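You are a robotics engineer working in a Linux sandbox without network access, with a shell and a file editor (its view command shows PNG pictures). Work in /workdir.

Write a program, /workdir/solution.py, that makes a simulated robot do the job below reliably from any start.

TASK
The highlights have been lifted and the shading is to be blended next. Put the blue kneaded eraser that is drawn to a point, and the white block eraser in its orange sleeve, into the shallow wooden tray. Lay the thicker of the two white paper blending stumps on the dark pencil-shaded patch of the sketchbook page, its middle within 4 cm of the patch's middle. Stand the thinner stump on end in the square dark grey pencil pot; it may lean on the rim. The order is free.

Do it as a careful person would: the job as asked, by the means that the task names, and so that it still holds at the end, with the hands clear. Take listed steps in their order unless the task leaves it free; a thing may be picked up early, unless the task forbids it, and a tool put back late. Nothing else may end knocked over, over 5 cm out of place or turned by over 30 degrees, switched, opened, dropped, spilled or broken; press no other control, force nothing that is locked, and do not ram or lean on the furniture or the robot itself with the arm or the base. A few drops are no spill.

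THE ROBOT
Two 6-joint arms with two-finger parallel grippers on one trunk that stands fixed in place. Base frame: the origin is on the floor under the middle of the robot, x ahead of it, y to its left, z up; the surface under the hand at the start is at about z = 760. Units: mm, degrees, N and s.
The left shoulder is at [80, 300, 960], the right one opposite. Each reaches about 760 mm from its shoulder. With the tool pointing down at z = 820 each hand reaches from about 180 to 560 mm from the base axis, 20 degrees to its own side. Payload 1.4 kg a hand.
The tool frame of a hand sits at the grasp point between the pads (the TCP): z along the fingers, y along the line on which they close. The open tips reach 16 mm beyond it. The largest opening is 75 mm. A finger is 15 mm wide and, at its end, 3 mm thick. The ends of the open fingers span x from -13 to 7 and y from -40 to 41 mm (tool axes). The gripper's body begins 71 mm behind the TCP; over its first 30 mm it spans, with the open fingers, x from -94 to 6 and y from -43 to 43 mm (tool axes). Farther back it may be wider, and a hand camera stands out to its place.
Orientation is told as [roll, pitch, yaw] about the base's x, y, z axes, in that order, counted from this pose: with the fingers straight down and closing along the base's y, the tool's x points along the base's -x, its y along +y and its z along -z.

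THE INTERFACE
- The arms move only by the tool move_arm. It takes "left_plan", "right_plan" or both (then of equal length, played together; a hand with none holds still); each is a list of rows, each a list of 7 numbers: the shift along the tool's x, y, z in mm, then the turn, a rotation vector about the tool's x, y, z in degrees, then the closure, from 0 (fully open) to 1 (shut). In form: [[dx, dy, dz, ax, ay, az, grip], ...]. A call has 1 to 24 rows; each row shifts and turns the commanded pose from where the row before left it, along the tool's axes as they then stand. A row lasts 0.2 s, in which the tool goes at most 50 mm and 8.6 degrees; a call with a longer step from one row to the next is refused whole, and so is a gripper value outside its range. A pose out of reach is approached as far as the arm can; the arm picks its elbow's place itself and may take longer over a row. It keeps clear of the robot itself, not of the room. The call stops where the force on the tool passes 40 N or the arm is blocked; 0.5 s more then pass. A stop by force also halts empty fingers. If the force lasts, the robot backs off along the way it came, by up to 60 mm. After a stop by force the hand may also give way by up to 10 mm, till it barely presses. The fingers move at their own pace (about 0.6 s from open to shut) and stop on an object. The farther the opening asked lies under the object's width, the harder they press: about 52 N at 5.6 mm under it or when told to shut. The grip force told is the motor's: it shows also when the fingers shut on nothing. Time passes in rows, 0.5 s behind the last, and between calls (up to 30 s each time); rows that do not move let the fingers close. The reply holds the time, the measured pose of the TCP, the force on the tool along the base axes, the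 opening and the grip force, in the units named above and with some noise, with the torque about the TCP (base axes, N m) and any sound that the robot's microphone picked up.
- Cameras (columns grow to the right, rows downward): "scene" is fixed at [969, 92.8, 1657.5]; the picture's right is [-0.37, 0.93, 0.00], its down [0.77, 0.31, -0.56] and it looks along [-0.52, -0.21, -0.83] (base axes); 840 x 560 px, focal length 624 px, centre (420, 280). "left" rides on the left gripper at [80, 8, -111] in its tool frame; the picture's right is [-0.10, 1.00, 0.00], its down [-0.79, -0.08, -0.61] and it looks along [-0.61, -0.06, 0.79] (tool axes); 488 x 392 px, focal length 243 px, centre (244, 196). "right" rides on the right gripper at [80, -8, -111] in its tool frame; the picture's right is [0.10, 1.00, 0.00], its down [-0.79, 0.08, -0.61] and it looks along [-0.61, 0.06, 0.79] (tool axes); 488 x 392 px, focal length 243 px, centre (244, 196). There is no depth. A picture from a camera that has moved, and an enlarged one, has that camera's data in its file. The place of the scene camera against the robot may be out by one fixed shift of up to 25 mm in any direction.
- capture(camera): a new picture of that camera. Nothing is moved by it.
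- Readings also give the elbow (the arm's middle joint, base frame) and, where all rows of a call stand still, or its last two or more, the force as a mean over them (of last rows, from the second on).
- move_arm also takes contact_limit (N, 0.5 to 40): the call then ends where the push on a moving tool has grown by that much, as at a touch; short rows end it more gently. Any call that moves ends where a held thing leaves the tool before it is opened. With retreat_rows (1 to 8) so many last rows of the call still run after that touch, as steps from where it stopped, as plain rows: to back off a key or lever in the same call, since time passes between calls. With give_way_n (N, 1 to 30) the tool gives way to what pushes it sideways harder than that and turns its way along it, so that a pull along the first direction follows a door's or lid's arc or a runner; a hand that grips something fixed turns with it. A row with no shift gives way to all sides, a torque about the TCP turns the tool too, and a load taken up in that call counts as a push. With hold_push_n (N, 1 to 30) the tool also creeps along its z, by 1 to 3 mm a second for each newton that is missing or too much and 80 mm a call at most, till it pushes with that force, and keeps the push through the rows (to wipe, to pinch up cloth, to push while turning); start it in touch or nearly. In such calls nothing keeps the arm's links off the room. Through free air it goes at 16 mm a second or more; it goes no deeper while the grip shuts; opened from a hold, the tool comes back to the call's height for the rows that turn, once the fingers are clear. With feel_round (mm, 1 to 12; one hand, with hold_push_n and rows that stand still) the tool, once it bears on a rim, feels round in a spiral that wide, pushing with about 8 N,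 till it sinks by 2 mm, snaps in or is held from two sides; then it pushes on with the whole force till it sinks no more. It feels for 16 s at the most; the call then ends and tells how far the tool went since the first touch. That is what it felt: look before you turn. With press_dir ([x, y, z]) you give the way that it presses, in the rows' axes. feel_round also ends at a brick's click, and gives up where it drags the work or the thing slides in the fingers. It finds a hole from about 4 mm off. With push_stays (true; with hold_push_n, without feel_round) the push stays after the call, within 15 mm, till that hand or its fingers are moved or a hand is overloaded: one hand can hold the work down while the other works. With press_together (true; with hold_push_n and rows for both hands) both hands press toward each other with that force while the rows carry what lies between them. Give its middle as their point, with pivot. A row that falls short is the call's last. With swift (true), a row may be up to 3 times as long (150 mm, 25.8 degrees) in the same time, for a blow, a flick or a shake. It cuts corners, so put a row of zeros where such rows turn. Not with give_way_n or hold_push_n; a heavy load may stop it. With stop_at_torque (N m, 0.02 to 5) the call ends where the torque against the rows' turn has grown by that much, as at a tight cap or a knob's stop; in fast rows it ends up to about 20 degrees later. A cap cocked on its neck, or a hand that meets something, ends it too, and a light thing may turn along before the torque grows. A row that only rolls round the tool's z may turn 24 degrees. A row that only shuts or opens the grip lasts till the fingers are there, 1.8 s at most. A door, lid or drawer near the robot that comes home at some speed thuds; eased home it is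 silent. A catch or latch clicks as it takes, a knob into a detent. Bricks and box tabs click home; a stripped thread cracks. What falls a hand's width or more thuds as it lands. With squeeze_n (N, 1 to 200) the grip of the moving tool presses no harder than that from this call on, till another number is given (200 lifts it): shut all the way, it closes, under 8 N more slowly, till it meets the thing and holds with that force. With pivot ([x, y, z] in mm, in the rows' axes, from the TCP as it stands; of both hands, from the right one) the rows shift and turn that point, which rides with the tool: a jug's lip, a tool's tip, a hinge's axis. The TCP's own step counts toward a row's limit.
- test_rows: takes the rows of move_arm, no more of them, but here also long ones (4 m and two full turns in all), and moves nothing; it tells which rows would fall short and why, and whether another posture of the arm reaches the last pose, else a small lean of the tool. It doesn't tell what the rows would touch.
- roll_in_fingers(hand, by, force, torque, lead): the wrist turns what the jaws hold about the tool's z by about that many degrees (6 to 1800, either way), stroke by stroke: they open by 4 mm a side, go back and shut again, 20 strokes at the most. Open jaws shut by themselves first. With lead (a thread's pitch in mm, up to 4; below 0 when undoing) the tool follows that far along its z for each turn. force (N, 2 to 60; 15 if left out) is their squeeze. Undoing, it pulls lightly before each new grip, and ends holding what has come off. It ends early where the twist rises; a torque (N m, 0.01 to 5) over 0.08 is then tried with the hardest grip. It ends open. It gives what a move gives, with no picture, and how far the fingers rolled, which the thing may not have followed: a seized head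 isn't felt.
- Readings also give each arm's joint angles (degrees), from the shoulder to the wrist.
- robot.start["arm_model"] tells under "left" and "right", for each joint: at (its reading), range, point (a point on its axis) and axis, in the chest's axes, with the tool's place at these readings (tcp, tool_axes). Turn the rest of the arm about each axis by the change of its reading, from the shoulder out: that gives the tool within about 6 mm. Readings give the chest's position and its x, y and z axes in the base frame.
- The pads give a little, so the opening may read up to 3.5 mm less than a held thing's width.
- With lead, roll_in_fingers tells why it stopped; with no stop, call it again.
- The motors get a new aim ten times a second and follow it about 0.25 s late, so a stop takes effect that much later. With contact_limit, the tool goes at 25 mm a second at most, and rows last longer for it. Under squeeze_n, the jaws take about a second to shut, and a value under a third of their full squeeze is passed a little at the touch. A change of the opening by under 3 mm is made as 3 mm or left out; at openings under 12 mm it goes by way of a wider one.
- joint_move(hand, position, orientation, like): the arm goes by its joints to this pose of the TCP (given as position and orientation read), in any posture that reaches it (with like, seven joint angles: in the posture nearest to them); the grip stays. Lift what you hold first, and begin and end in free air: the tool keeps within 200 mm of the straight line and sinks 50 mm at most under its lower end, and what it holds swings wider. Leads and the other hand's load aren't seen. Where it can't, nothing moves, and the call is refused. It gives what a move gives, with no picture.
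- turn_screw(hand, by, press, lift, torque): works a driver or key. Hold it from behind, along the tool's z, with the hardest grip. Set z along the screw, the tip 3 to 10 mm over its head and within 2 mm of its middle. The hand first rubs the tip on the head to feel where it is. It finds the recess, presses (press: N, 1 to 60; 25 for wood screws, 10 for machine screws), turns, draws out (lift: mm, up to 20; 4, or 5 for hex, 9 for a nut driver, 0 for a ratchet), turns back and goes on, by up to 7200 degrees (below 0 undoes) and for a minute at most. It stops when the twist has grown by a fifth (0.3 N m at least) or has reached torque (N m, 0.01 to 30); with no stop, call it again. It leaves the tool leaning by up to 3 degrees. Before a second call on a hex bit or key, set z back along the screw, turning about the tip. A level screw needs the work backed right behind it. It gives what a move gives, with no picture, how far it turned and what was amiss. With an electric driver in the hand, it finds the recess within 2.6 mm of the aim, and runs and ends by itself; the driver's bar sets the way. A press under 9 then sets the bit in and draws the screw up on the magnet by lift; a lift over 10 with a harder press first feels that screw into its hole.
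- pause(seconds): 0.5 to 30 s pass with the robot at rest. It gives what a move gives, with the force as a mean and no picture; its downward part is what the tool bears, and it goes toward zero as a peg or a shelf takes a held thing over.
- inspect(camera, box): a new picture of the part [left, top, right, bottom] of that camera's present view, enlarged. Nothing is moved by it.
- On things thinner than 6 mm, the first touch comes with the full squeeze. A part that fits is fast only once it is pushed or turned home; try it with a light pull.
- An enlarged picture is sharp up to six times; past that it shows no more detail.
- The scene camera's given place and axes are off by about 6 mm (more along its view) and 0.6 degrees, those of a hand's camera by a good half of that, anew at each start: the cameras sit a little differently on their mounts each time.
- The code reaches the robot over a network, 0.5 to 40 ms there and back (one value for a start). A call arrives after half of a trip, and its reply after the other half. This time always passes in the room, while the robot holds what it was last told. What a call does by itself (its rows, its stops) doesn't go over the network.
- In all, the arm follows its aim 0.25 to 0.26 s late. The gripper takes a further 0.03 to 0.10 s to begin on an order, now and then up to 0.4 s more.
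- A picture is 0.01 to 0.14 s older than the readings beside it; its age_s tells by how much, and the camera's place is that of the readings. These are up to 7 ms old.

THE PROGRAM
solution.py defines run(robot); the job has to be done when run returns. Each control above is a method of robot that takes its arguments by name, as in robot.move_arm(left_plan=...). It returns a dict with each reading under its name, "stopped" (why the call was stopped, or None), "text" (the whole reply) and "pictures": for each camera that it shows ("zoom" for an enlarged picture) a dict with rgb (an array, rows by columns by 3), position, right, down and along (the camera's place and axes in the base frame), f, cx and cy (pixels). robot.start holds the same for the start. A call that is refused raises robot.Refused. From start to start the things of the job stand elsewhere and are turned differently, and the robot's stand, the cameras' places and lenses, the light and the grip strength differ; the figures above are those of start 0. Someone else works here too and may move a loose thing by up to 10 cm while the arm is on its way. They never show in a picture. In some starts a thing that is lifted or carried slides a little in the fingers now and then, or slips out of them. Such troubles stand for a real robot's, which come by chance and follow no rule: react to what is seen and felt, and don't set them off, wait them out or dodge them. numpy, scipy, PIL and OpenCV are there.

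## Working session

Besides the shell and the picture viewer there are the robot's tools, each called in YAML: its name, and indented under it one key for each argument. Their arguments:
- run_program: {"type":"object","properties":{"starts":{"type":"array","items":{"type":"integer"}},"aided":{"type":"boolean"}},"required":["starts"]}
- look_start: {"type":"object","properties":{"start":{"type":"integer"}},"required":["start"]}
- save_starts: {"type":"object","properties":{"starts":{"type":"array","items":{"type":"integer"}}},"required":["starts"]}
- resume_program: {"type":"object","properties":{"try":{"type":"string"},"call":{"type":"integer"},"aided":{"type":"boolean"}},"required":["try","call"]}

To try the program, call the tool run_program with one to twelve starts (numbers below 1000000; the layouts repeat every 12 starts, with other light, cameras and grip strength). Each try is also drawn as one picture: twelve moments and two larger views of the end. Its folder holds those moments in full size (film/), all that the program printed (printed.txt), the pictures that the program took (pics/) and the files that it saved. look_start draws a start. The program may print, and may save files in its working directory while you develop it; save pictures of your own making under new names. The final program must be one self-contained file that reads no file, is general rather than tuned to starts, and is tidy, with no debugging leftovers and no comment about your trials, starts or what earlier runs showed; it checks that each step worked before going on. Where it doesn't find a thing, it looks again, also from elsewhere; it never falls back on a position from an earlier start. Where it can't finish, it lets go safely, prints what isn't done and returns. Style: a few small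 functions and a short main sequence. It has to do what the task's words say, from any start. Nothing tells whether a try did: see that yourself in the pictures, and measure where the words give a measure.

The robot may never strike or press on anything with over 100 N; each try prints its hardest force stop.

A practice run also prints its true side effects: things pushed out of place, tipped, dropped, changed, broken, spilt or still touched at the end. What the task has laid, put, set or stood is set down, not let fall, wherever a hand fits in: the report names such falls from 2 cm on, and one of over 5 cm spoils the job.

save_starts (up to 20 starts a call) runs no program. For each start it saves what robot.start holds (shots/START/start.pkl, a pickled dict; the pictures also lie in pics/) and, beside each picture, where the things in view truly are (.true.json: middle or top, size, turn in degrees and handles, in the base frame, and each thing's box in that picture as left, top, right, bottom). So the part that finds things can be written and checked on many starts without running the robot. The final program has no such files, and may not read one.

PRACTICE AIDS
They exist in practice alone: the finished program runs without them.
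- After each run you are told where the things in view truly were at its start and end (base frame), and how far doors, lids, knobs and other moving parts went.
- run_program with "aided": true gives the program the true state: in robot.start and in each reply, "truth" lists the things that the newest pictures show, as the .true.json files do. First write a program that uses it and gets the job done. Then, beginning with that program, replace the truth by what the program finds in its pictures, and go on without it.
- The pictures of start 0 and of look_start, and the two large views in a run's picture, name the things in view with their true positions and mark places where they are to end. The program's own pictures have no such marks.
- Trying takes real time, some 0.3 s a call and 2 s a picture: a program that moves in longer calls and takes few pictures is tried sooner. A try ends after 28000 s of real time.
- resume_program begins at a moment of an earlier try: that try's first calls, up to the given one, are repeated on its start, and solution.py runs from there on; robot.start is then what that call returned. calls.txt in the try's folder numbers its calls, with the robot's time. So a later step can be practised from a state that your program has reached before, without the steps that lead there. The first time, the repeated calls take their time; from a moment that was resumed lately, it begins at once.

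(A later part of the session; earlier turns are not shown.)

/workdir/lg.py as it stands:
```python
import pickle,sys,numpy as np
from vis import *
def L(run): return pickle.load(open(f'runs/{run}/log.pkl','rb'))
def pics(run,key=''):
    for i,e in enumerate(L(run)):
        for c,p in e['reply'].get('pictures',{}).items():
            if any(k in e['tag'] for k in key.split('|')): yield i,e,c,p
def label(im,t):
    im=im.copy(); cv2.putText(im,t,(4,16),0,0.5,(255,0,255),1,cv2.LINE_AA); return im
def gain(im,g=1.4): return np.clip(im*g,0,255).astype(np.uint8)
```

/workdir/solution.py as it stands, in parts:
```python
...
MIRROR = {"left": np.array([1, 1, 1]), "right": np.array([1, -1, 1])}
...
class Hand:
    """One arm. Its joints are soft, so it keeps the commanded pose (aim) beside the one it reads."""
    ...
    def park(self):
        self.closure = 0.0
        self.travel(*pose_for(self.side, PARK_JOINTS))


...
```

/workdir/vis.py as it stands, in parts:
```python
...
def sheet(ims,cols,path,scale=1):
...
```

View /workdir/v/a.png

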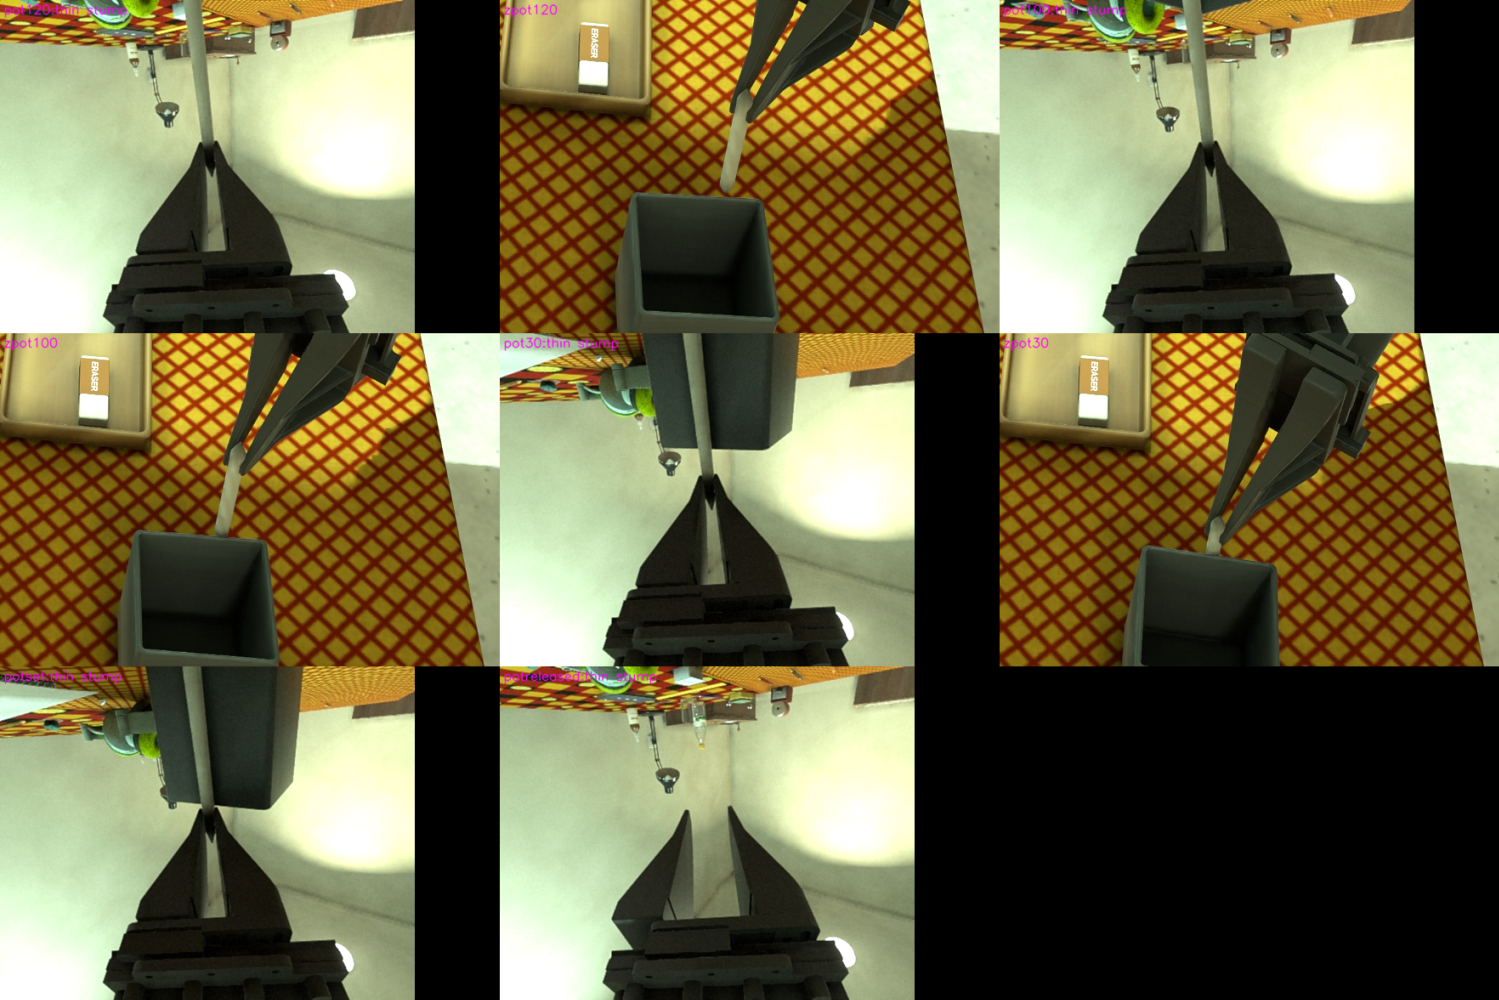

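```bash
cd /workdir && python -c "
from lg import *
LL=L('008_start5')
for i,e in enumerate(LL):
    if 150<=i<=161:
        r=e['reply']
        print(i,e['call'],e['tag'],len(e['args'].get('left_plan',[])),r.get('left_position'),r.get('left_orientation'),r.get('left_joint angles'),r.get('left_finger_gap'),e['truth']['pot']['centre'],e['truth']['thin stump']['centre'],e['truth']['thin stump'].get('tilt'),e['truth']['thin stump'].get('yaw'))
"; for s in 4 1 2 9 7; do echo == $s; grep -v knead.:  runs/008_start$s/dbg.txt | cut -c1-170; done
```

```text
150 move_arm  1 [539.5, 195.5, 782.6] [0.3, 0.1, 56.9] [7.7, 65.9, 0.0, 48.1, 66.3, 90.1, 64.6] 33.0 [625.0, 118.0, 809.0] [519.0, 163.0, 764.0] 0 57.0
151 move_arm  2 [539.1, 197.0, 776.3] [0.4, 0.3, 57.1] [7.4, 66.3, 0.0, 48.7, 65.4, 89.9, 64.5] 33.0 [625.0, 118.0, 809.0] [519.0, 163.0, 764.0] 0 57.0
152 move_arm  1 [539.2, 196.6, 776.0] [0.4, 0.2, 57.0] [7.5, 66.6, 0.0, 48.4, 65.5, 90.0, 64.5] 33.0 [625.0, 118.0, 809.0] [519.0, 163.0, 764.0] 0 57.0
153 move_arm  1 [539.5, 196.2, 775.7] [0.3, 0.3, 57.0] [7.5, 66.6, 0.0, 48.3, 65.5, 89.9, 64.5] 32.8 [625.0, 118.0, 809.0] [519.0, 163.0, 764.0] 0 57.0
154 move_arm  1 [539.0, 196.4, 776.8] [0.4, 0.3, 57.0] [7.5, 66.5, 0.0, 48.4, 65.7, 89.9, 64.5] 33.0 [625.0, 118.0, 809.0] [519.0, 163.0, 764.0] 0 57.0
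155 capture touch:thin stump 0 None None None None [625.0, 118.0, 809.0] [519.0, 163.0, 764.0] 0 57.0
156 move_arm  4 [542.6, 195.4, 776.1] [-0.4, 0.2, 57.0] [7.5, 66.7, 0.0, 48.0, 65.0, 89.7, 64.5] 6.8 [625.0, 118.0, 809.0] [518.0, 164.0, 764.0] 0 58.0
157 move_arm  4 [542.6, 195.4, 776.1] [-0.4, 0.2, 57.0] [7.5, 66.7, 0.0, 48.0, 65.0, 89.7, 64.5] 6.8 [625.0, 118.0, 809.0] [518.0, 164.0, 764.0] 0 57.0
158 move_arm  6 [542.4, 194.6, 820.0] [-0.2, 0.2, 56.9] [7.6, 64.8, 0.0, 41.8, 73.4, 89.8, 64.6] 6.8 [625.0, 118.0, 809.0] [516.0, 164.0, 806.0] 0 57.0
159 capture lifted:thin stump 0 None None None None [625.0, 118.0, 809.0] [516.0, 164.0, 806.0] 0 57.0
160 move_arm  24 [643.3, 126.4, 971.1] [-34.5, -63.3, 11.4] [12.4, 33.9, 0.0, 88.2, -9.7, 77.2, 10.7] 6.8 [657.0, 105.0, 809.0] [639.0, 125.0, 910.0] 67 11.0
161 move_arm  6 [636.9, 117.0, 987.9] [-4.6, -79.5, -24.8] [13.5, 30.8, 0.0, 99.2, -29.1, 74.2, -2.1] 6.8 [675.0, 107.0, 809.0] [647.0, 122.0, 923.0] 78 -21.0
== 4
4 plan kneaded eraser 0.74 Grip(side='left', shift=-4, flip=180, lean=30, roll=0)
20 touch kneaded eraser [-1.1 -0.1  4.7]
23 gap 10.1
38 set kneaded eraser [ 1.5 -2.8  6.2] 5.9
46 plan block eraser 0.0 Grip(side='right', shift=0, flip=180, lean=0, roll=0)
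64 touch block eraser [-1.9  0.5  2.7]
67 gap 20.3
83 set block eraser [ 0.6 -0.3  0.6] 20.2
91 plan thick stump 3.43 Grip(side='right', shift=45, flip=0, lean=40, roll=0)
106 touch thick stump [ 1.4  1.2 11. ]
109 gap 10.6
119 set thick stump [ 2.1  0.8 15.8] 10.6
127 plan thin stump 1.89 Grip(side='left', shift=-42, flip=0, lean=0, roll=0)
145 touch thin stump [ 1.  -1.   3.7]
148 gap 6.7
154 held [448. 164. 952.] [-0.11  0.11 -0.99] {'centre': [447.0, 164.0, 955.0], 'yaw': 146.0, 'tilt': 85, 'foot_top_z': [890.0, 1020.0]}
158 held [450. 165. 929.] [-0.11  0.11 -0.99] {'centre': [449.0, 166.0, 933.0], 'yaw': 146.0, 'tilt': 85, 'foot_top_z': [868.0, 998.0]}
162 held [449. 164. 860.] [-0.11  0.11 -0.99] {'centre': [449.0, 164.0, 864.0], 'yaw': 146.0, 'tilt': 85, 'foot_top_z': [799.0, 929.0]}
172 stood [ 0.  -0.6 -7. ] 6.7
174 eased [ 0.1 -0.6 -6.3] 6.7
== 1
4 plan kneaded eraser 0.01 Grip(side='right', shift=-4, flip=180, lean=0, roll=0)
22 touch kneaded eraser [ 0.4 -0.4 -0.4]
25 gap 12.5
41 set kneaded eraser [-0.4  0.   3.4] 8.6
49 plan block eraser 0.07 Grip(side='left', shift=10, flip=0, lean=0, roll=0)
67 touch block eraser [ 1.3 -1.3  2.1]
70 gap 20.3
85 set block eraser [ 0.1 -1.5  2.4] 20.3
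93 plan thick stump 0.0 Grip(side='right', shift=0, flip=0, lean=0, roll=0)
110 touch thick stump [-0.4 -1.4 -0.4]
113 gap 10.9
128 set thick stump [ 1.3 -0.1  0.5] 10.9
136 plan thin stump 1.85 Grip(side='left', shift=42, flip=180, lean=0, roll=0)
153 touch thin stump [-0.5 -0.5  1.2]
156 gap 6.6
162 held [592.  36. 951.] [ 0.09 -0.13  0.99] {'centre': [589.0, 34.0, 960.0], 'yaw': -66.0, 'tilt': 79, 'foot_top_z': [895.0, 1024.0]}
166 held [593.  38. 931.] [ 0.09 -0.13  0.99] {'centre': [589.0, 35.0, 939.0], 'yaw': -64.0, 'tilt': 79, 'foot_top_z': [875.0, 1004.0]}
170 held [593.  37. 862.] [ 0.09 -0.13  0.99] {'centre': [589.0, 35.0, 870.0], 'yaw': -66.0, 'tilt': 79, 'foot_top_z': [806.0, 935.0]}
183 stood [  1.1  -0.5 -12.3] 6.6
185 eased [  1.4  -0.  -11.9] 6.6
== 2
4 plan kneaded eraser 0.01 Grip(side='right', shift=-4, flip=180, lean=0, roll=0)
23 touch kneaded eraser [-0.3 -0.1  0.6]
26 gap 11.3
44 set kneaded eraser [-1.1  0.7  2.7] 8.2
52 plan block eraser 0.11 Grip(side='left', shift=0, flip=0, lean=10, roll=0)
70 touch block eraser [ 0.  -0.1  3.7]
73 gap 20.7
88 set block eraser [-0.  -0.4  3.9] 20.3
96 plan thick stump 0.0 Grip(side='right', shift=0, flip=0, lean=0, roll=0)
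114 touch thick stump [ 0.2 -1.1  1.3]
117 gap 10.9
133 set thick stump [-0.1  0.1  0.1] 10.5
141 plan thin stump 3.99 Grip(side='left', shift=-42, flip=180, lean=30, roll=-6)
158 touch thin stump [ 0.2 -0.6  9.7]
161 gap 6.6
168 held [542.  18. 948.] [ 0.15  0.04 -0.99] {'centre': [552.0, 27.0, 940.0], 'yaw': 86.0, 'tilt': 94, 'foot_top_z': [875.0, 1006.0]}
172 held [542.  18. 930.] [ 0.15  0.04 -0.99] {'centre': [551.0, 26.0, 922.0], 'yaw': 82.0, 'tilt': 94, 'foot_top_z': [857.0, 988.0]}
176 held [541.  17. 859.] [ 0.15  0.04 -0.99] {'centre': [551.0, 27.0, 852.0], 'yaw': 82.0, 'tilt': 94, 'foot_top_z': [786.0, 917.0]}
183 stood [-0.6 -1.5 15.2] 6.6
185 eased [-1.4  0.3 14.7] 6.6
== 9
4 plan kneaded eraser 0.79 Grip(side='right', shift=-4, flip=180, lean=0, roll=6)
22 touch kneaded eraser [1.  0.2 1.1]
25 gap 10.8
43 set kneaded eraser [1.1 0.8 2.2] 8.1
51 plan block eraser 0.0 Grip(side='left', shift=0, flip=0, lean=0, roll=0)
70 touch block eraser [0.3 0.2 3.6]
73 gap 20.8
90 set block eraser [ 0.9 -0.8  0.6] 20.1
98 plan thick stump 0.08 Grip(side='right', shift=0, flip=180, lean=10, roll=0)
115 touch thick stump [ 0.8 -1.4  1.4]
118 gap 10.8
133 set thick stump [ 0.2 -0.5  2.5] 10.8
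141 plan thin stump 2.45 Grip(side='left', shift=-42, flip=0, lean=0, roll=0)
156 touch thin stump [ 1.3 -0.7  1.7]
159 gap 6.8
166 held [698.  40. 947.] [-0.12  0.11 -0.99] {'centre': [705.0, 41.0, 936.0], 'yaw': 145.0, 'tilt': 80, 'foot_top_z': [871.0, 1001.0]}
170 held [699.  41. 927.] [-0.12  0.11 -0.99] {'centre': [705.0, 42.0, 917.0], 'yaw': 145.0, 'tilt': 80, 'foot_top_z': [852.0, 982.0]}
174 held [698.  40. 860.] [-0.12  0.11 -0.99] {'centre': [706.0, 42.0, 850.0], 'yaw': 145.0, 'tilt': 80, 'foot_top_z': [785.0, 915.0]}
182 stood [ 0.1 -2.   7.5] 6.8
184 eased [ 0.4 -1.4  8.4] 6.8
== 7
4 plan kneaded eraser 0.01 Grip(side='right', shift=-4, flip=180, lean=0, roll=0)
22 touch kneaded eraser [ 0.2 -0.4  0.5]
25 gap 10.8
39 set kneaded eraser [-0.3  0.5  5.6] 8.2
47 plan block eraser 0.08 Grip(side='left', shift=0, flip=0, lean=10, roll=0)
65 touch block eraser [0.4 0.  0.2]
68 gap 20.1
84 set block eraser [-0.5  0.9 -0.6] 20.1
92 plan thick stump 0.0 Grip(side='right', shift=0, flip=0, lean=0, roll=0)
109 touch thick stump [-0.8  0.5  1.5]
112 gap 10.8
130 set thick stump [ 0.  -0.1 -0.9] 10.8
138 plan thin stump 4.5 Grip(side='left', shift=42, flip=0, lean=40, roll=0)
138 plan thin stump 0.38 Grip(side='left', shift=0, flip=0, lean=20, roll=0)
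157 touch thin stump [-3.5  0.4  1. ]
160 gap 6.7
177 set thin stump [-1.   1.2 -5.6] 6.7
184 plan thin stump 3.18 Grip(side='left', shift=-42, flip=0, lean=10, roll=0)
201 touch thin stump [-2.1  1.4  1. ]
204 gap 6.7
212 held [643.  -5. 952.] [-0.2   0.18 -0.96] {'centre': [647.0, -4.0, 955.0], 'yaw': 125.0, 'tilt': 74, 'foot_top_z': [891.0, 1018.0]}
216 held [641.  -5. 928.] [-0.21  0.18 -0.96] {'centre': [645.0, -4.0, 930.0], 'yaw': 127.0, 'tilt': 74, 'foot_top_z': [867.0, 994.0]}
220 held [643.  -4. 860.] [-0.21  0.18 -0.96] {'centre': [646.0, -4.0, 862.0], 'yaw': 126.0, 'tilt': 74, 'foot_top_z': [798.0, 926.0]}
234 stood [ 0.2 -1.4 -5.1] 6.7
236 eased [ 0.7 -0.4 -4.4] 6.7
```

```bash
cd /workdir
python -c "
from lg import *
ims=[]
for r in ['008_start4','008_start1','008_start2','008_start9']:
    P=list(pics(r,'survey'))
    ims.append(P[0][3]['rgb'])
sheet(ims,2,'v/a.png',1)
"
```

```text
(no output)
```

View /workdir/v/a.png

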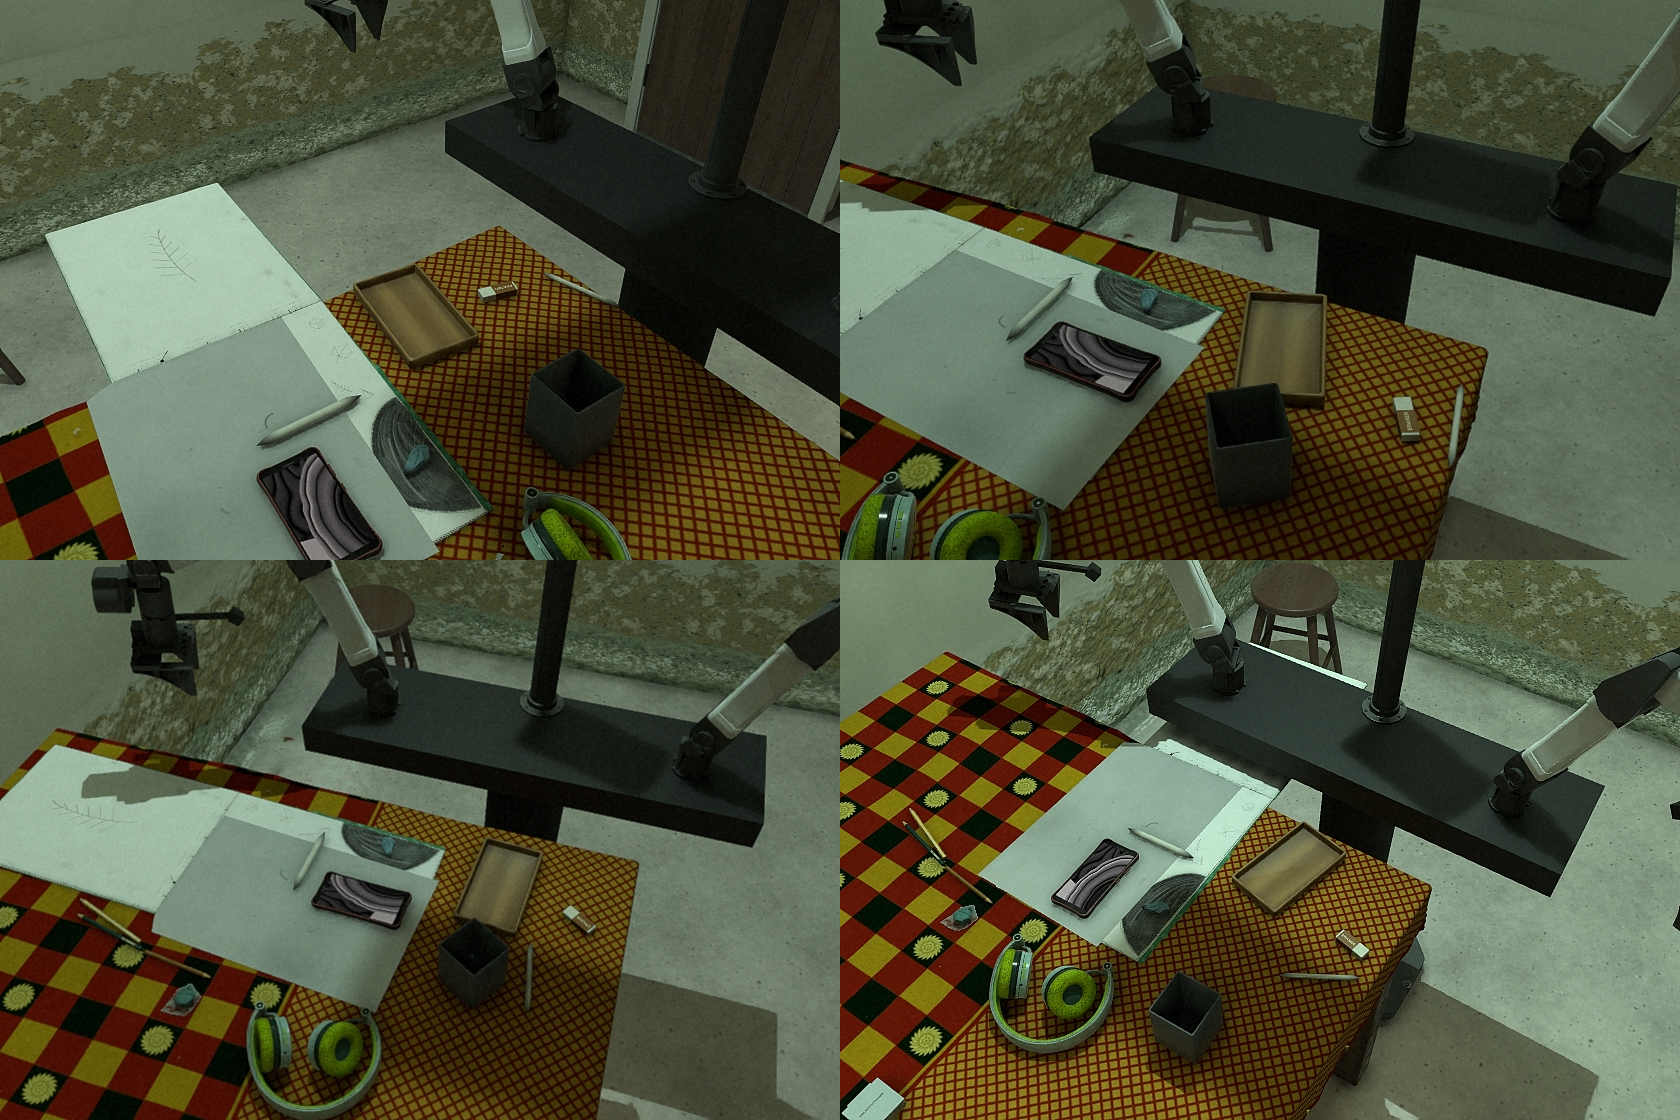

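```bash
cd /workdir && cat > parts/x_collect.py <<'E'
def main(robot):
    hands = {side: Hand(robot, side) for side in MIRROR}
    for hand in hands.values():
        hand.park()
    TAG[0]='survey'; robot.capture(camera='scene')
    for top in (0,280):
        for left in (0,420):
            TAG[0]='tile'; robot.inspect(camera='scene',box=[left,top,left+420,top+280])
E
cat parts/{a_head,c_arm,d_plan,e_hand,x_aided,x_collect}.py > solution.py
```

```text
(no output)
```

run_program:
  starts: [120,121,122,123,124,125,126,127,128,129,130,131]
  aided: true

```text
start 120: the program ran to its end; ended at 9 s after 7 calls; force stops 0; side effects: none; picture: runs/009_start120/film.png
truly, at the start (base frame, mm): pointed kneaded eraser middle [384.0, -195.0, 772.0]; wooden tool tray middle [338.0, 7.0, 769.0], turned -3.0 degrees; white block eraser middle [468.0, 132.0, 766.0], turned -78.0 degrees; thick blending stump middle [460.0, -320.0, 771.0], turned -180.0 degrees; sketchbook middle [499.0, -314.0, 763.0], turned 179.0 degrees; thin blending stump middle [638.0, 151.0, 764.0], turned -36.0 degrees; pencil pot middle [717.0, 5.0, 809.0], turned 10.0 degrees; phone volume key middle [477.0, -238.0, 771.0], slid to -0.0 (shut 0.0, open 1.0); mobile phone middle [516.0, -199.0, 771.0], turned 179.0 degrees; thin paper sheet middle [555.0, -310.0, 765.0], its own corners [[709.0, -104.0, 764.0], [432.0, -85.0, 765.0], [401.0, -522.0, 765.0], [680.0, -514.0, 765.0]], 100% lying open; plain wooden pencil middle [724.0, -439.0, 763.0], turned 85.0 degrees; round kneaded eraser middle [779.0, -396.0, 769.0]; clear wrapper middle [783.0, -402.0, 761.0], its own corners [[802.0, -386.0, 760.0], [764.0, -377.0, 760.0], [765.0, -419.0, 761.0], [806.0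, -423.0, 762.0]], 100% lying open; yellow pencil middle [680.0, -598.0, 764.0], turned -108.0 degrees; dark green pencil middle [701.0, -585.0, 764.0], turned -102.0 degrees; keyed ear cup middle [821.0, -222.0, 800.0], turned to 0.0 degrees (shut 0.0, open 95.0)
truly, at the end (base frame, mm): pointed kneaded eraser middle [384.0, -195.0, 772.0]; wooden tool tray middle [338.0, 7.0, 769.0], turned -3.0 degrees; white block eraser middle [468.0, 132.0, 766.0], turned -78.0 degrees; thick blending stump middle [460.0, -320.0, 771.0], turned -180.0 degrees; sketchbook middle [499.0, -314.0, 763.0], turned 179.0 degrees; thin blending stump middle [638.0, 151.0, 764.0], turned -36.0 degrees; pencil pot middle [717.0, 5.0, 809.0], turned 10.0 degrees; pencil shaving middle [315.0, -473.0, 761.0], turned -180.0 degrees; sketchbook cover middle [482.0, -744.0, 763.0], turned to 0.0 degrees (shut 180.0, open 0.0)
truly, parts that move: phone volume key slides from 0 (shut) to 1 (open) mm: -0 at the start, -0 to -0 on the way, -0 at the end; keyed ear cup turns from 0 (shut) to 95 (open) degrees: 0 at the start, 0 to 0 on the way, 0 at the end; sketchbook cover turns from 180 (shut) to 0 (open) degrees: 0 at the start, 0 to 0 on the way, 0 at the end

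start 121: the program ran to its end; ended at 9 s after 7 calls; force stops 0; side effects: none; picture: runs/009_start121/film.png
truly, at the start (base frame, mm): pointed kneaded eraser middle [384.0, -195.0, 772.0]; wooden tool tray middle [387.0, 6.0, 769.0], turned -160.0 degrees; white block eraser middle [440.0, 185.0, 766.0], turned -153.0 degrees; thick blending stump middle [460.0, -320.0, 771.0], turned -180.0 degrees; sketchbook middle [499.0, -314.0, 763.0], turned 179.0 degrees; thin blending stump middle [420.0, 240.0, 764.0], turned 8.0 degrees; pencil pot middle [584.0, 50.0, 809.0], turned 125.0 degrees; phone volume key middle [477.0, -238.0, 771.0], slid to -0.0 (shut 0.0, open 1.0); mobile phone middle [516.0, -199.0, 771.0], turned 179.0 degrees; thin paper sheet middle [555.0, -310.0, 765.0], its own corners [[709.0, -104.0, 764.0], [432.0, -85.0, 765.0], [401.0, -522.0, 765.0], [680.0, -514.0, 765.0]], 100% lying open; plain wooden pencil middle [724.0, -439.0, 763.0], turned 85.0 degrees; round kneaded eraser middle [779.0, -396.0, 769.0]; clear wrapper middle [783.0, -402.0, 761.0], its own corners [[802.0, -386.0, 760.0], [764.0, -377.0, 760.0], [765.0, -419.0, 761.0], [806.0, -423.0, 762.0]], 100% lying open; yellow pencil middle [680.0, -598.0, 764.0], turned -108.0 degrees; dark green pencil middle [701.0, -585.0, 764.0], turned -102.0 degrees; keyed ear cup middle [821.0, -222.0, 800.0], turned to 0.0 degrees (shut 0.0, open 95.0)
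truly, at the end (base frame, mm): pointed kneaded eraser middle [384.0, -195.0, 772.0]; wooden tool tray middle [387.0, 6.0, 769.0], turned -160.0 degrees; white block eraser middle [440.0, 185.0, 766.0], turned -153.0 degrees; thick blending stump middle [460.0, -320.0, 771.0], turned -180.0 degrees; sketchbook middle [499.0, -314.0, 763.0], turned 179.0 degrees; thin blending stump middle [420.0, 240.0, 764.0], turned 8.0 degrees; pencil pot middle [584.0, 50.0, 809.0], turned 125.0 degrees; pencil shaving middle [315.0, -473.0, 761.0], turned -180.0 degrees; sketchbook cover middle [482.0, -744.0, 763.0], turned to 0.0 degrees (shut 180.0, open 0.0)
truly, parts that move: phone volume key slides from 0 (shut) to 1 (open) mm: -0 at the start, -0 to -0 on the way, -0 at the end; keyed ear cup turns from 0 (shut) to 95 (open) degrees: 0 at the start, 0 to 0 on the way, 0 at the end; sketchbook cover turns from 180 (shut) to 0 (open) degrees: 0 at the start, 0 to 0 on the way, 0 at the end

start 122: the program ran to its end; ended at 9 s after 7 calls; force stops 0; side effects: none; picture: runs/009_start122/film.png
truly, at the start (base frame, mm): pointed kneaded eraser middle [334.0, -195.0, 772.0]; wooden tool tray middle [361.0, 20.0, 769.0], turned 177.0 degrees; white block eraser middle [393.0, 166.0, 766.0], turned -122.0 degrees; thick blending stump middle [410.0, -320.0, 771.0], turned -180.0 degrees; sketchbook middle [449.0, -314.0, 763.0], turned 179.0 degrees; thin blending stump middle [525.0, 109.0, 764.0], turned 10.0 degrees; pencil pot middle [557.0, 22.0, 809.0], turned -121.0 degrees; phone volume key middle [427.0, -238.0, 771.0], slid to -0.0 (shut 0.0, open 1.0); phone power key middle [427.0, -210.0, 771.0], slid to -0.0 (shut 0.0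, open 1.0); thin paper sheet middle [505.0, -310.0, 765.0], its own corners [[659.0, -104.0, 764.0], [382.0, -85.0, 765.0], [351.0, -522.0, 765.0], [630.0, -514.0, 765.0]], 100% lying open; mobile phone middle [466.0, -199.0, 771.0], turned 179.0 degrees; plain wooden pencil middle [674.0, -439.0, 763.0], turned 85.0 degrees; round kneaded eraser middle [729.0, -396.0, 769.0]; clear wrapper middle [733.0, -402.0, 761.0], its own corners [[752.0, -386.0, 760.0], [714.0, -377.0, 760.0], [715.0, -419.0, 761.0], [756.0, -423.0, 762.0]], 100% lying open; headphones power key middle [761.0, -202.0, 831.0], slid to -0.0 (shut 0.0, open 1.0); keyed ear cup middle [771.0, -222.0, 800.0], turned to 0.0 degrees (shut 0.0, open 95.0)
truly, at the end (base frame, mm): pointed kneaded eraser middle [334.0, -195.0, 772.0]; wooden tool tray middle [361.0, 20.0, 769.0], turned 177.0 degrees; white block eraser middle [393.0, 166.0, 766.0], turned -122.0 degrees; thick blending stump middle [410.0, -320.0, 771.0], turned -180.0 degrees; sketchbook middle [449.0, -314.0, 763.0], turned 179.0 degrees; thin blending stump middle [525.0, 109.0, 764.0], turned 10.0 degrees; pencil pot middle [557.0, 22.0, 809.0], turned -121.0 degrees; sketchbook cover middle [432.0, -744.0, 763.0], turned to 0.0 degrees (shut 180.0, open 0.0)
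truly, parts that move: phone volume key slides from 0 (shut) to 1 (open) mm: -0 at the start, -0 to -0 on the way, -0 at the end; phone power key slides from 0 (shut) to 1 (open) mm: -0 at the start, -0 to -0 on the way, -0 at the end; headphones power key slides from 0 (shut) to 1 (open) mm: -0 at the start, -0 to -0 on the way, -0 at the end; keyed ear cup turns from 0 (shut) to 95 (open) degrees: 0 at the start, 0 to 0 on the way, 0 at the end; sketchbook cover turns from 180 (shut) to 0 (open) degrees: 0 at the start, 0 to 0 on the way, 0 at the end

start 123: the program ran to its end; ended at 9 s after 7 calls; force stops 0; side effects: none; picture: runs/009_start123/film.png
truly, at the start (base frame, mm): pointed kneaded eraser middle [384.0, -145.0, 772.0]; wooden tool tray middle [370.0, 74.0, 769.0], turned -37.0 degrees; white block eraser middle [428.0, 275.0, 766.0], turned 58.0 degrees; thick blending stump middle [460.0, -270.0, 771.0], turned -180.0 degrees; sketchbook middle [499.0, -264.0, 763.0], turned 179.0 degrees; thin blending stump middle [519.0, 221.0, 764.0], turned -73.0 degrees; pencil pot middle [628.0, 69.0, 809.0], turned -22.0 degrees; phone volume key middle [477.0, -188.0, 771.0], slid to -0.0 (shut 0.0, open 1.0); phone power key middle [477.0, -160.0, 771.0], slid to -0.0 (shut 0.0, open 1.0); thin paper sheet middle [555.0, -260.0, 765.0], its own corners [[709.0, -54.0, 764.0], [432.0, -35.0, 765.0], [401.0, -472.0, 765.0], [680.0, -464.0, 765.0]], 100% lying open; mobile phone middle [516.0, -149.0, 771.0], turned 179.0 degrees; plain wooden pencil middle [724.0, -389.0, 763.0], turned 85.0 degrees; yellow pencil middle [680.0, -548.0, 764.0], turned -108.0 degrees; dark green pencil middle [701.0, -535.0, 764.0], turned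 -102.0 degrees; round kneaded eraser middle [779.0, -346.0, 769.0]; clear wrapper middle [783.0, -352.0, 761.0], its own corners [[802.0, -336.0, 760.0], [764.0, -327.0, 760.0], [765.0, -369.0, 761.0], [806.0, -373.0, 762.0]], 100% lying open
truly, at the end (base frame, mm): pointed kneaded eraser middle [384.0, -145.0, 772.0]; wooden tool tray middle [370.0, 74.0, 769.0], turned -37.0 degrees; white block eraser middle [428.0, 275.0, 766.0], turned 58.0 degrees; thick blending stump middle [460.0, -270.0, 771.0], turned -180.0 degrees; sketchbook middle [499.0, -264.0, 763.0], turned 179.0 degrees; thin blending stump middle [519.0, 221.0, 764.0], turned -73.0 degrees; pencil pot middle [628.0, 69.0, 809.0], turned -22.0 degrees; sketchbook cover middle [482.0, -694.0, 763.0], turned to 0.0 degrees (shut 180.0, open 0.0)
truly, parts that move: phone volume key slides from 0 (shut) to 1 (open) mm: -0 at the start, -0 to -0 on the way, -0 at the end; phone power key slides from 0 (shut) to 1 (open) mm: -0 at the start, -0 to -0 on the way, -0 at the end; sketchbook cover turns from 180 (shut) to 0 (open) degrees: 0 at the start, 0 to 0 on the way, 0 at the end

start 124: the program ran to its end; ended at 9 s after 7 calls; force stops 0; side effects: none; picture: runs/009_start124/film.png
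truly, at the start (base frame, mm): pointed kneaded eraser middle [613.0, 102.0, 773.0]; wooden tool tray middle [462.0, -117.0, 769.0], turned 82.0 degrees; white block eraser middle [330.0, -84.0, 766.0], turned -16.0 degrees; thick blending stump middle [685.0, -25.0, 771.0], turned 178.0 degrees; sketchbook middle [724.0, -20.0, 763.0], turned 177.0 degrees; thin blending stump middle [223.0, -17.0, 764.0], turned 106.0 degrees; pencil pot middle [439.0, 175.0, 809.0], turned -91.0 degrees; plain ear cup middle [580.0, 299.0, 801.0], turned to 0.0 degrees (shut 0.0, open 95.0); folding headphones middle [618.0, 312.0, 784.0], turned -90.0 degrees; white eraser chip middle [616.0, 252.0, 762.0], turned -90.0 degrees; keyed ear cup middle [672.0, 321.0, 800.0], turned to 0.0 degrees (shut 0.0, open 95.0); sketchbook cover middle [693.0, -450.0, 755.0], turned to -2.0 degrees (shut 180.0, open 0.0); mobile phone middle [745.0, 94.0, 771.0], turned 177.0 degrees; eraser case lid middle [697.0, 580.0, 787.0], turned to -0.0 degrees (shut 0.0, open 120.0); eraser case middle [700.0, 580.0, 773.0], turned -90.0 degrees
truly, at the end (base frame, mm): pointed kneaded eraser middle [613.0, 102.0, 773.0]; wooden tool tray middle [462.0, -117.0, 769.0], turned 82.0 degrees; white block eraser middle [330.0, -84.0, 766.0], turned -16.0 degrees; thick blending stump middle [685.0, -25.0, 771.0], turned 178.0 degrees; sketchbook middle [724.0, -20.0, 763.0], turned 177.0 degrees; thin blending stump middle [223.0, -17.0, 764.0], turned 106.0 degrees; pencil pot middle [439.0, 175.0, 809.0], turned -91.0 degrees
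truly, parts that move: plain ear cup turns from 0 (shut) to 95 (open) degrees: 0 at the start, 0 to 0 on the way, 0 at the end; keyed ear cup turns from 0 (shut) to 95 (open) degrees: 0 at the start, 0 to 0 on the way, 0 at the end; sketchbook cover turns from 180 (shut) to 0 (open) degrees: -2 at the start, -2 to -2 on the way, -2 at the end; eraser case lid turns from 0 (shut) to 120 (open) degrees: -0 at the start, -0 to -0 on the way, -0 at the end

start 125: the program ran to its end; ended at 9 s after 7 calls; force stops 0; side effects: none; picture: runs/009_start125/film.png
truly, at the start (base frame, mm): pointed kneaded eraser middle [384.0, -145.0, 772.0]; wooden tool tray middle [420.0, 30.0, 769.0], turned -180.0 degrees; white block eraser middle [427.0, 144.0, 766.0], turned -76.0 degrees; thick blending stump middle [460.0, -270.0, 771.0], turned 180.0 degrees; sketchbook middle [499.0, -264.0, 763.0], turned 179.0 degrees; thin blending stump middle [519.0, 163.0, 764.0], turned 57.0 degrees; pencil pot middle [625.0, 118.0, 809.0], turned 105.0 degrees; thin paper sheet middle [555.0, -260.0, 765.0], its own corners [[709.0, -54.0, 764.0], [432.0, -35.0, 765.0], [401.0, -472.0, 765.0], [680.0, -464.0, 765.0]], 100% lying open; mobile phone middle [516.0, -149.0, 771.0], turned 179.0 degrees; plain wooden pencil middle [724.0, -389.0, 763.0], turned 85.0 degrees; yellow pencil middle [680.0, -548.0, 764.0], turned -108.0 degrees; dark green pencil middle [701.0, -535.0, 764.0], turned -102.0 degrees; round kneaded eraser middle [779.0, -346.0, 769.0]; clear wrapper middle [783.0, -352.0, 761.0], its own corners [[802.0, -336.0, 760.0], [764.0, -327.0, 760.0], [765.0, -369.0, 761.0], [806.0, -373.0, 762.0]], 100% lying open; white eraser chip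 middle [752.0, -116.0, 762.0], turned -180.0 degrees; sketchbook cover middle [482.0, -694.0, 763.0], turned to 0.0 degrees (shut 180.0, open 0.0)
truly, at the end (base frame, mm): pointed kneaded eraser middle [384.0, -145.0, 772.0]; wooden tool tray middle [420.0, 30.0, 769.0], turned -180.0 degrees; white block eraser middle [427.0, 144.0, 766.0], turned -76.0 degrees; thick blending stump middle [460.0, -270.0, 771.0], turned 180.0 degrees; sketchbook middle [499.0, -264.0, 763.0], turned 179.0 degrees; thin blending stump middle [519.0, 163.0, 764.0], turned 57.0 degrees; pencil pot middle [625.0, 118.0, 809.0], turned 105.0 degrees; sketchbook cover middle [482.0, -694.0, 763.0], turned to 0.0 degrees (shut 180.0, open 0.0)
truly, parts that move: sketchbook cover turns from 180 (shut) to 0 (open) degrees: 0 at the start, 0 to 0 on the way, 0 at the end

start 126: the program ran to its end; ended at 9 s after 7 calls; force stops 0; side effects: none; picture: runs/009_start126/film.png
truly, at the start (base frame, mm): pointed kneaded eraser middle [384.0, -145.0, 772.0]; wooden tool tray middle [404.0, 52.0, 769.0], turned 176.0 degrees; white block eraser middle [443.0, 251.0, 766.0], turned -96.0 degrees; thick blending stump middle [460.0, -270.0, 771.0], turned -180.0 degrees; sketchbook middle [499.0, -264.0, 763.0], turned 179.0 degrees; thin blending stump middle [530.0, 212.0, 764.0], turned -88.0 degrees; pencil pot middle [594.0, 79.0, 809.0], turned 168.0 degrees; thin paper sheet middle [555.0, -260.0, 765.0], its own corners [[709.0, -54.0, 764.0], [432.0, -35.0, 765.0], [401.0, -472.0, 765.0], [680.0, -464.0, 765.0]], 100% lying open; mobile phone middle [516.0, -149.0, 771.0], turned 179.0 degrees; plain wooden pencil middle [724.0, -389.0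, 763.0], turned 85.0 degrees; yellow pencil middle [680.0, -548.0, 764.0], turned -108.0 degrees; dark green pencil middle [701.0, -535.0, 764.0], turned -102.0 degrees; round kneaded eraser middle [779.0, -346.0, 769.0]; clear wrapper middle [783.0, -352.0, 761.0], its own corners [[802.0, -336.0, 760.0], [764.0, -327.0, 760.0], [765.0, -369.0, 761.0], [806.0, -373.0, 762.0]], 100% lying open; sketchbook cover middle [482.0, -694.0, 763.0], turned to 0.0 degrees (shut 180.0, open 0.0)
truly, at the end (base frame, mm): pointed kneaded eraser middle [384.0, -145.0, 772.0]; wooden tool tray middle [404.0, 52.0, 769.0], turned 176.0 degrees; white block eraser middle [443.0, 251.0, 766.0], turned -96.0 degrees; thick blending stump middle [460.0, -270.0, 771.0], turned -180.0 degrees; sketchbook middle [499.0, -264.0, 763.0], turned 179.0 degrees; thin blending stump middle [530.0, 212.0, 764.0], turned -88.0 degrees; pencil pot middle [594.0, 79.0, 809.0], turned 168.0 degrees; sketchbook cover middle [482.0, -694.0, 763.0], turned to 0.0 degrees (shut 180.0, open 0.0)
truly, parts that move: sketchbook cover turns from 180 (shut) to 0 (open) degrees: 0 at the start, 0 to 0 on the way, 0 at the end

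start 127: the program ran to its end; ended at 9 s after 7 calls; force stops 0; side effects: none; picture: runs/009_start127/film.png
truly, at the start (base frame, mm): pointed kneaded eraser middle [384.0, -195.0, 772.0]; wooden tool tray middle [365.0, 71.0, 769.0], turned 13.0 degrees; white block eraser middle [483.0, 194.0, 766.0], turned -166.0 degrees; thick blending stump middle [460.0, -320.0, 771.0], turned -180.0 degrees; sketchbook middle [499.0, -314.0, 763.0], turned 179.0 degrees; thin blending stump middle [599.0, 174.0, 764.0], turned 132.0 degrees; pencil pot middle [626.0, 11.0, 809.0], turned -176.0 degrees; phone volume key middle [477.0, -238.0, 771.0], slid to -0.0 (shut 0.0, open 1.0); mobile phone middle [516.0, -199.0, 771.0], turned 179.0 degrees; thin paper sheet middle [555.0, -310.0, 765.0], its own corners [[709.0, -104.0, 764.0], [432.0, -85.0, 765.0], [401.0, -522.0, 765.0], [680.0, -514.0, 765.0]], 100% lying open; plain wooden pencil middle [724.0, -439.0, 763.0], turned 85.0 degrees; white eraser chip middle [752.0, -166.0, 762.0], turned -180.0 degrees; round kneaded eraser middle [779.0, -396.0, 769.0]; clear wrapper middle [783.0, -402.0, 761.0], its own corners [[802.0, -386.0, 760.0], [764.0, -377.0, 760.0], [765.0, -419.0, 761.0], [806.0, -423.0, 762.0]], 100% lying open; yellow pencil middle [680.0, -598.0, 764.0], turned -108.0 degrees; dark green pencil middle [701.0, -585.0, 764.0], turned -102.0 degrees
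truly, at the end (base frame, mm): pointed kneaded eraser middle [384.0, -195.0, 772.0]; wooden tool tray middle [365.0, 71.0, 769.0], turned 13.0 degrees; white block eraser middle [483.0, 194.0, 766.0], turned -166.0 degrees; thick blending stump middle [460.0, -320.0, 771.0], turned -180.0 degrees; sketchbook middle [499.0, -314.0, 763.0], turned 179.0 degrees; thin blending stump middle [599.0, 174.0, 764.0], turned 132.0 degrees; pencil pot middle [626.0, 11.0, 809.0], turned -176.0 degrees; sketchbook cover middle [482.0, -744.0, 763.0], turned to 0.0 degrees (shut 180.0, open 0.0)
truly, parts that move: phone volume key slides from 0 (shut) to 1 (open) mm: -0 at the start, -0 to -0 on the way, -0 at the end; sketchbook cover turns from 180 (shut) to 0 (open) degrees: 0 at the start, 0 to 0 on the way, 0 at the end

start 128: the program ran to its end; ended at 9 s after 7 calls; force stops 0; side effects: none; picture: runs/009_start128/film.png
truly, at the start (base frame, mm): pointed kneaded eraser middle [384.0, -145.0, 772.0]; wooden tool tray middle [355.0, 65.0, 769.0], turned 11.0 degrees; white block eraser middle [382.0, 234.0, 766.0], turned -79.0 degrees; thick blending stump middle [460.0, -270.0, 771.0], turned -180.0 degrees; sketchbook middle [499.0, -264.0, 763.0], turned 179.0 degrees; thin blending stump middle [572.0, 232.0, 764.0], turned -163.0 degrees; pencil pot middle [724.0, 71.0, 809.0], turned -84.0 degrees; phone volume key middle [477.0, -188.0, 771.0], slid to -0.0 (shut 0.0, open 1.0); thin paper sheet middle [555.0, -260.0, 765.0], its own corners [[709.0, -54.0, 764.0], [432.0, -35.0, 765.0], [401.0, -472.0, 765.0], [680.0, -464.0, 765.0]], 100% lying open; mobile phone middle [516.0, -149.0, 771.0], turned 179.0 degrees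; yellow pencil middle [680.0, -548.0, 764.0], turned -108.0 degrees; sketchbook cover middle [482.0, -694.0, 763.0], turned to 0.0 degrees (shut 180.0, open 0.0); white eraser chip middle [752.0, -116.0, 762.0], turned -180.0 degrees
truly, at the end (base frame, mm): pointed kneaded eraser middle [384.0, -145.0, 772.0]; wooden tool tray middle [355.0, 65.0, 769.0], turned 11.0 degrees; white block eraser middle [382.0, 234.0, 766.0], turned -79.0 degrees; thick blending stump middle [460.0, -270.0, 771.0], turned -180.0 degrees; sketchbook middle [499.0, -264.0, 763.0], turned 179.0 degrees; thin blending stump middle [572.0, 232.0, 764.0], turned -163.0 degrees; pencil pot middle [724.0, 71.0, 809.0], turned -84.0 degrees; sketchbook cover middle [482.0, -694.0, 763.0], turned to 0.0 degrees (shut 180.0, open 0.0)
truly, parts that move: phone volume key slides from 0 (shut) to 1 (open) mm: -0 at the start, -0 to -0 on the way, -0 at the end; sketchbook cover turns from 180 (shut) to 0 (open) degrees: 0 at the start, 0 to 0 on the way, 0 at the end

start 129: the program ran to its end; ended at 9 s after 7 calls; force stops 0; side effects: none; picture: runs/009_start129/film.png
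truly, at the start (base frame, mm): pointed kneaded eraser middle [536.0, -127.0, 772.0]; wooden tool tray middle [333.0, 16.0, 769.0], turned -13.0 degrees; white block eraser middle [415.0, 188.0, 766.0], turned 78.0 degrees; thick blending stump middle [417.0, -211.0, 771.0], turned 94.0 degrees; sketchbook middle [426.0, -249.0, 763.0], turned 93.0 degrees; thin blending stump middle [495.0, 172.0, 764.0], turned 120.0 degrees; pencil pot middle [688.0, 51.0, 809.0], turned -178.0 degrees; thin paper sheet middle [433.0, -306.0, 765.0], its own corners [[649.0, -444.0, 764.0], [649.0, -167.0, 765.0], [211.0, -167.0, 765.0], [239.0, -444.0, 765.0]], 100% lying open; mobile phone middle [542.0, -259.0, 771.0], turned 93.0 degrees; plain wooden pencil middle [674.0, -439.0, 763.0], turned 85.0 degrees; white eraser chip middle [702.0, -166.0, 762.0], turned -180.0 degrees; round kneaded eraser middle [729.0, -396.0, 769.0]; clear wrapper middle [733.0, -402.0, 761.0], its own corners [[752.0, -386.0, 760.0], [714.0, -377.0, 760.0], [715.0, -419.0, 761.0], [756.0, -423.0, 762.0]], 100% lying open; keyed ear cup middle [771.0, -222.0, 800.0], turned to 0.0 degrees (shut 0.0, open 95.0); yellow pencil middle [630.0, -598.0, 764.0], turned -108.0 degrees; dark green pencil middle [651.0, -585.0, 764.0], turned -102.0 degrees
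truly, at the end (base frame, mm): pointed kneaded eraser middle [536.0, -127.0, 772.0]; wooden tool tray middle [333.0, 16.0, 769.0], turned -13.0 degrees; white block eraser middle [415.0, 188.0, 766.0], turned 78.0 degrees; thick blending stump middle [417.0, -211.0, 771.0], turned 94.0 degrees; sketchbook middle [426.0, -249.0, 763.0], turned 93.0 degrees; thin blending stump middle [495.0, 172.0, 764.0], turned 120.0 degrees; pencil pot middle [688.0, 51.0, 809.0], turned -178.0 degrees; thin paper sheet middle [433.0, -306.0, 765.0], its own corners [[649.0, -444.0, 764.0], [649.0, -167.0, 765.0], [211.0, -167.0, 765.0], [239.0, -444.0, 765.0]], 100% lying open
truly, parts that move: keyed ear cup turns from 0 (shut) to 95 (open) degrees: 0 at the start, 0 to 0 on the way, 0 at the end

start 130: the program ran to its end; ended at 9 s after 7 calls; force stops 0; side effects: none; picture: runs/009_start130/film.png
truly, at the start (base frame, mm): pointed kneaded eraser middle [384.0, -95.0, 772.0]; wooden tool tray middle [436.0, 92.0, 769.0], turned 1.0 degrees; white block eraser middle [392.0, 249.0, 766.0], turned 127.0 degrees; thick blending stump middle [460.0, -220.0, 771.0], turned -180.0 degrees; sketchbook middle [499.0, -214.0, 763.0], turned 179.0 degrees; thin blending stump middle [471.0, 248.0, 764.0], turned 66.0 degrees; pencil pot middle [683.0, 173.0, 809.0], turned -69.0 degrees; pencil shaving middle [315.0, -373.0, 761.0], turned -180.0 degrees; phone volume key middle [477.0, -138.0, 771.0], slid to -0.0 (shut 0.0, open 1.0); thin paper sheet middle [555.0, -210.0, 765.0], its own corners [[709.0, -4.0, 764.0], [432.0, 15.0, 765.0], [401.0, -422.0, 765.0], [680.0, -414.0, 765.0]], 100% lying open; mobile phone middle [516.0, -99.0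, 771.0], turned 179.0 degrees; plain wooden pencil middle [724.0, -339.0, 763.0], turned 85.0 degrees; sketchbook cover middle [482.0, -644.0, 763.0], turned to 0.0 degrees (shut 180.0, open 0.0)
truly, at the end (base frame, mm): pointed kneaded eraser middle [384.0, -95.0, 772.0]; wooden tool tray middle [436.0, 92.0, 769.0], turned 1.0 degrees; white block eraser middle [392.0, 249.0, 766.0], turned 127.0 degrees; thick blending stump middle [460.0, -220.0, 771.0], turned -180.0 degrees; sketchbook middle [499.0, -214.0, 763.0], turned 179.0 degrees; thin blending stump middle [471.0, 248.0, 764.0], turned 66.0 degrees; pencil pot middle [683.0, 173.0, 809.0], turned -69.0 degrees; sketchbook cover middle [482.0, -644.0, 763.0], turned to 0.0 degrees (shut 180.0, open 0.0)
truly, parts that move: phone volume key slides from 0 (shut) to 1 (open) mm: -0 at the start, -0 to -0 on the way, -0 at the end; sketchbook cover turns from 180 (shut) to 0 (open) degrees: 0 at the start, 0 to 0 on the way, 0 at the end

start 131: the program ran to its end; ended at 9 s after 7 calls; force stops 0; side effects: none; picture: runs/009_start131/film.png
truly, at the start (base frame, mm): pointed kneaded eraser middle [334.0, -95.0, 772.0]; wooden tool tray middle [352.0, 100.0, 769.0], turned 168.0 degrees; white block eraser middle [322.0, 255.0, 766.0], turned -96.0 degrees; thick blending stump middle [410.0, -220.0, 771.0], turned -180.0 degrees; sketchbook middle [449.0, -214.0, 763.0], turned 179.0 degrees; thin blending stump middle [418.0, 259.0, 764.0], turned -67.0 degrees; pencil pot middle [705.0, 109.0, 809.0], turned -42.0 degrees; thin paper sheet middle [505.0, -210.0, 765.0], its own corners [[659.0, -4.0, 764.0], [382.0, 15.0, 765.0], [351.0, -422.0, 765.0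], [630.0, -414.0, 765.0]], 100% lying open; phone volume key middle [427.0, -138.0, 771.0], slid to -0.0 (shut 0.0, open 1.0); phone power key middle [427.0, -110.0, 771.0], slid to -0.0 (shut 0.0, open 1.0); mobile phone middle [466.0, -99.0, 771.0], turned 179.0 degrees; plain wooden pencil middle [674.0, -339.0, 763.0], turned 85.0 degrees; yellow pencil middle [630.0, -498.0, 764.0], turned -108.0 degrees; dark green pencil middle [651.0, -485.0, 764.0], turned -102.0 degrees; sketchbook cover middle [432.0, -644.0, 763.0], turned to 0.0 degrees (shut 180.0, open 0.0); keyed ear cup middle [771.0, -122.0, 800.0], turned to 0.0 degrees (shut 0.0, open 95.0)
truly, at the end (base frame, mm): pointed kneaded eraser middle [334.0, -95.0, 772.0]; wooden tool tray middle [352.0, 100.0, 769.0], turned 168.0 degrees; white block eraser middle [322.0, 255.0, 766.0], turned -96.0 degrees; thick blending stump middle [410.0, -220.0, 771.0], turned -180.0 degrees; sketchbook middle [449.0, -214.0, 763.0], turned 179.0 degrees; thin blending stump middle [418.0, 259.0, 764.0], turned -67.0 degrees; pencil pot middle [705.0, 109.0, 809.0], turned -42.0 degrees; sketchbook cover middle [432.0, -644.0, 763.0], turned to 0.0 degrees (shut 180.0, open 0.0)
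truly, parts that move: phone volume key slides from 0 (shut) to 1 (open) mm: -0 at the start, -0 to -0 on the way, -0 at the end; phone power key slides from 0 (shut) to 1 (open) mm: -0 at the start, -0 to -0 on the way, -0 at the end; sketchbook cover turns from 180 (shut) to 0 (open) degrees: 0 at the start, 0 to 0 on the way, 0 at the end; keyed ear cup turns from 0 (shut) to 95 (open) degrees: 0 at the start, 0 to 0 on the way, 0 at the end
```

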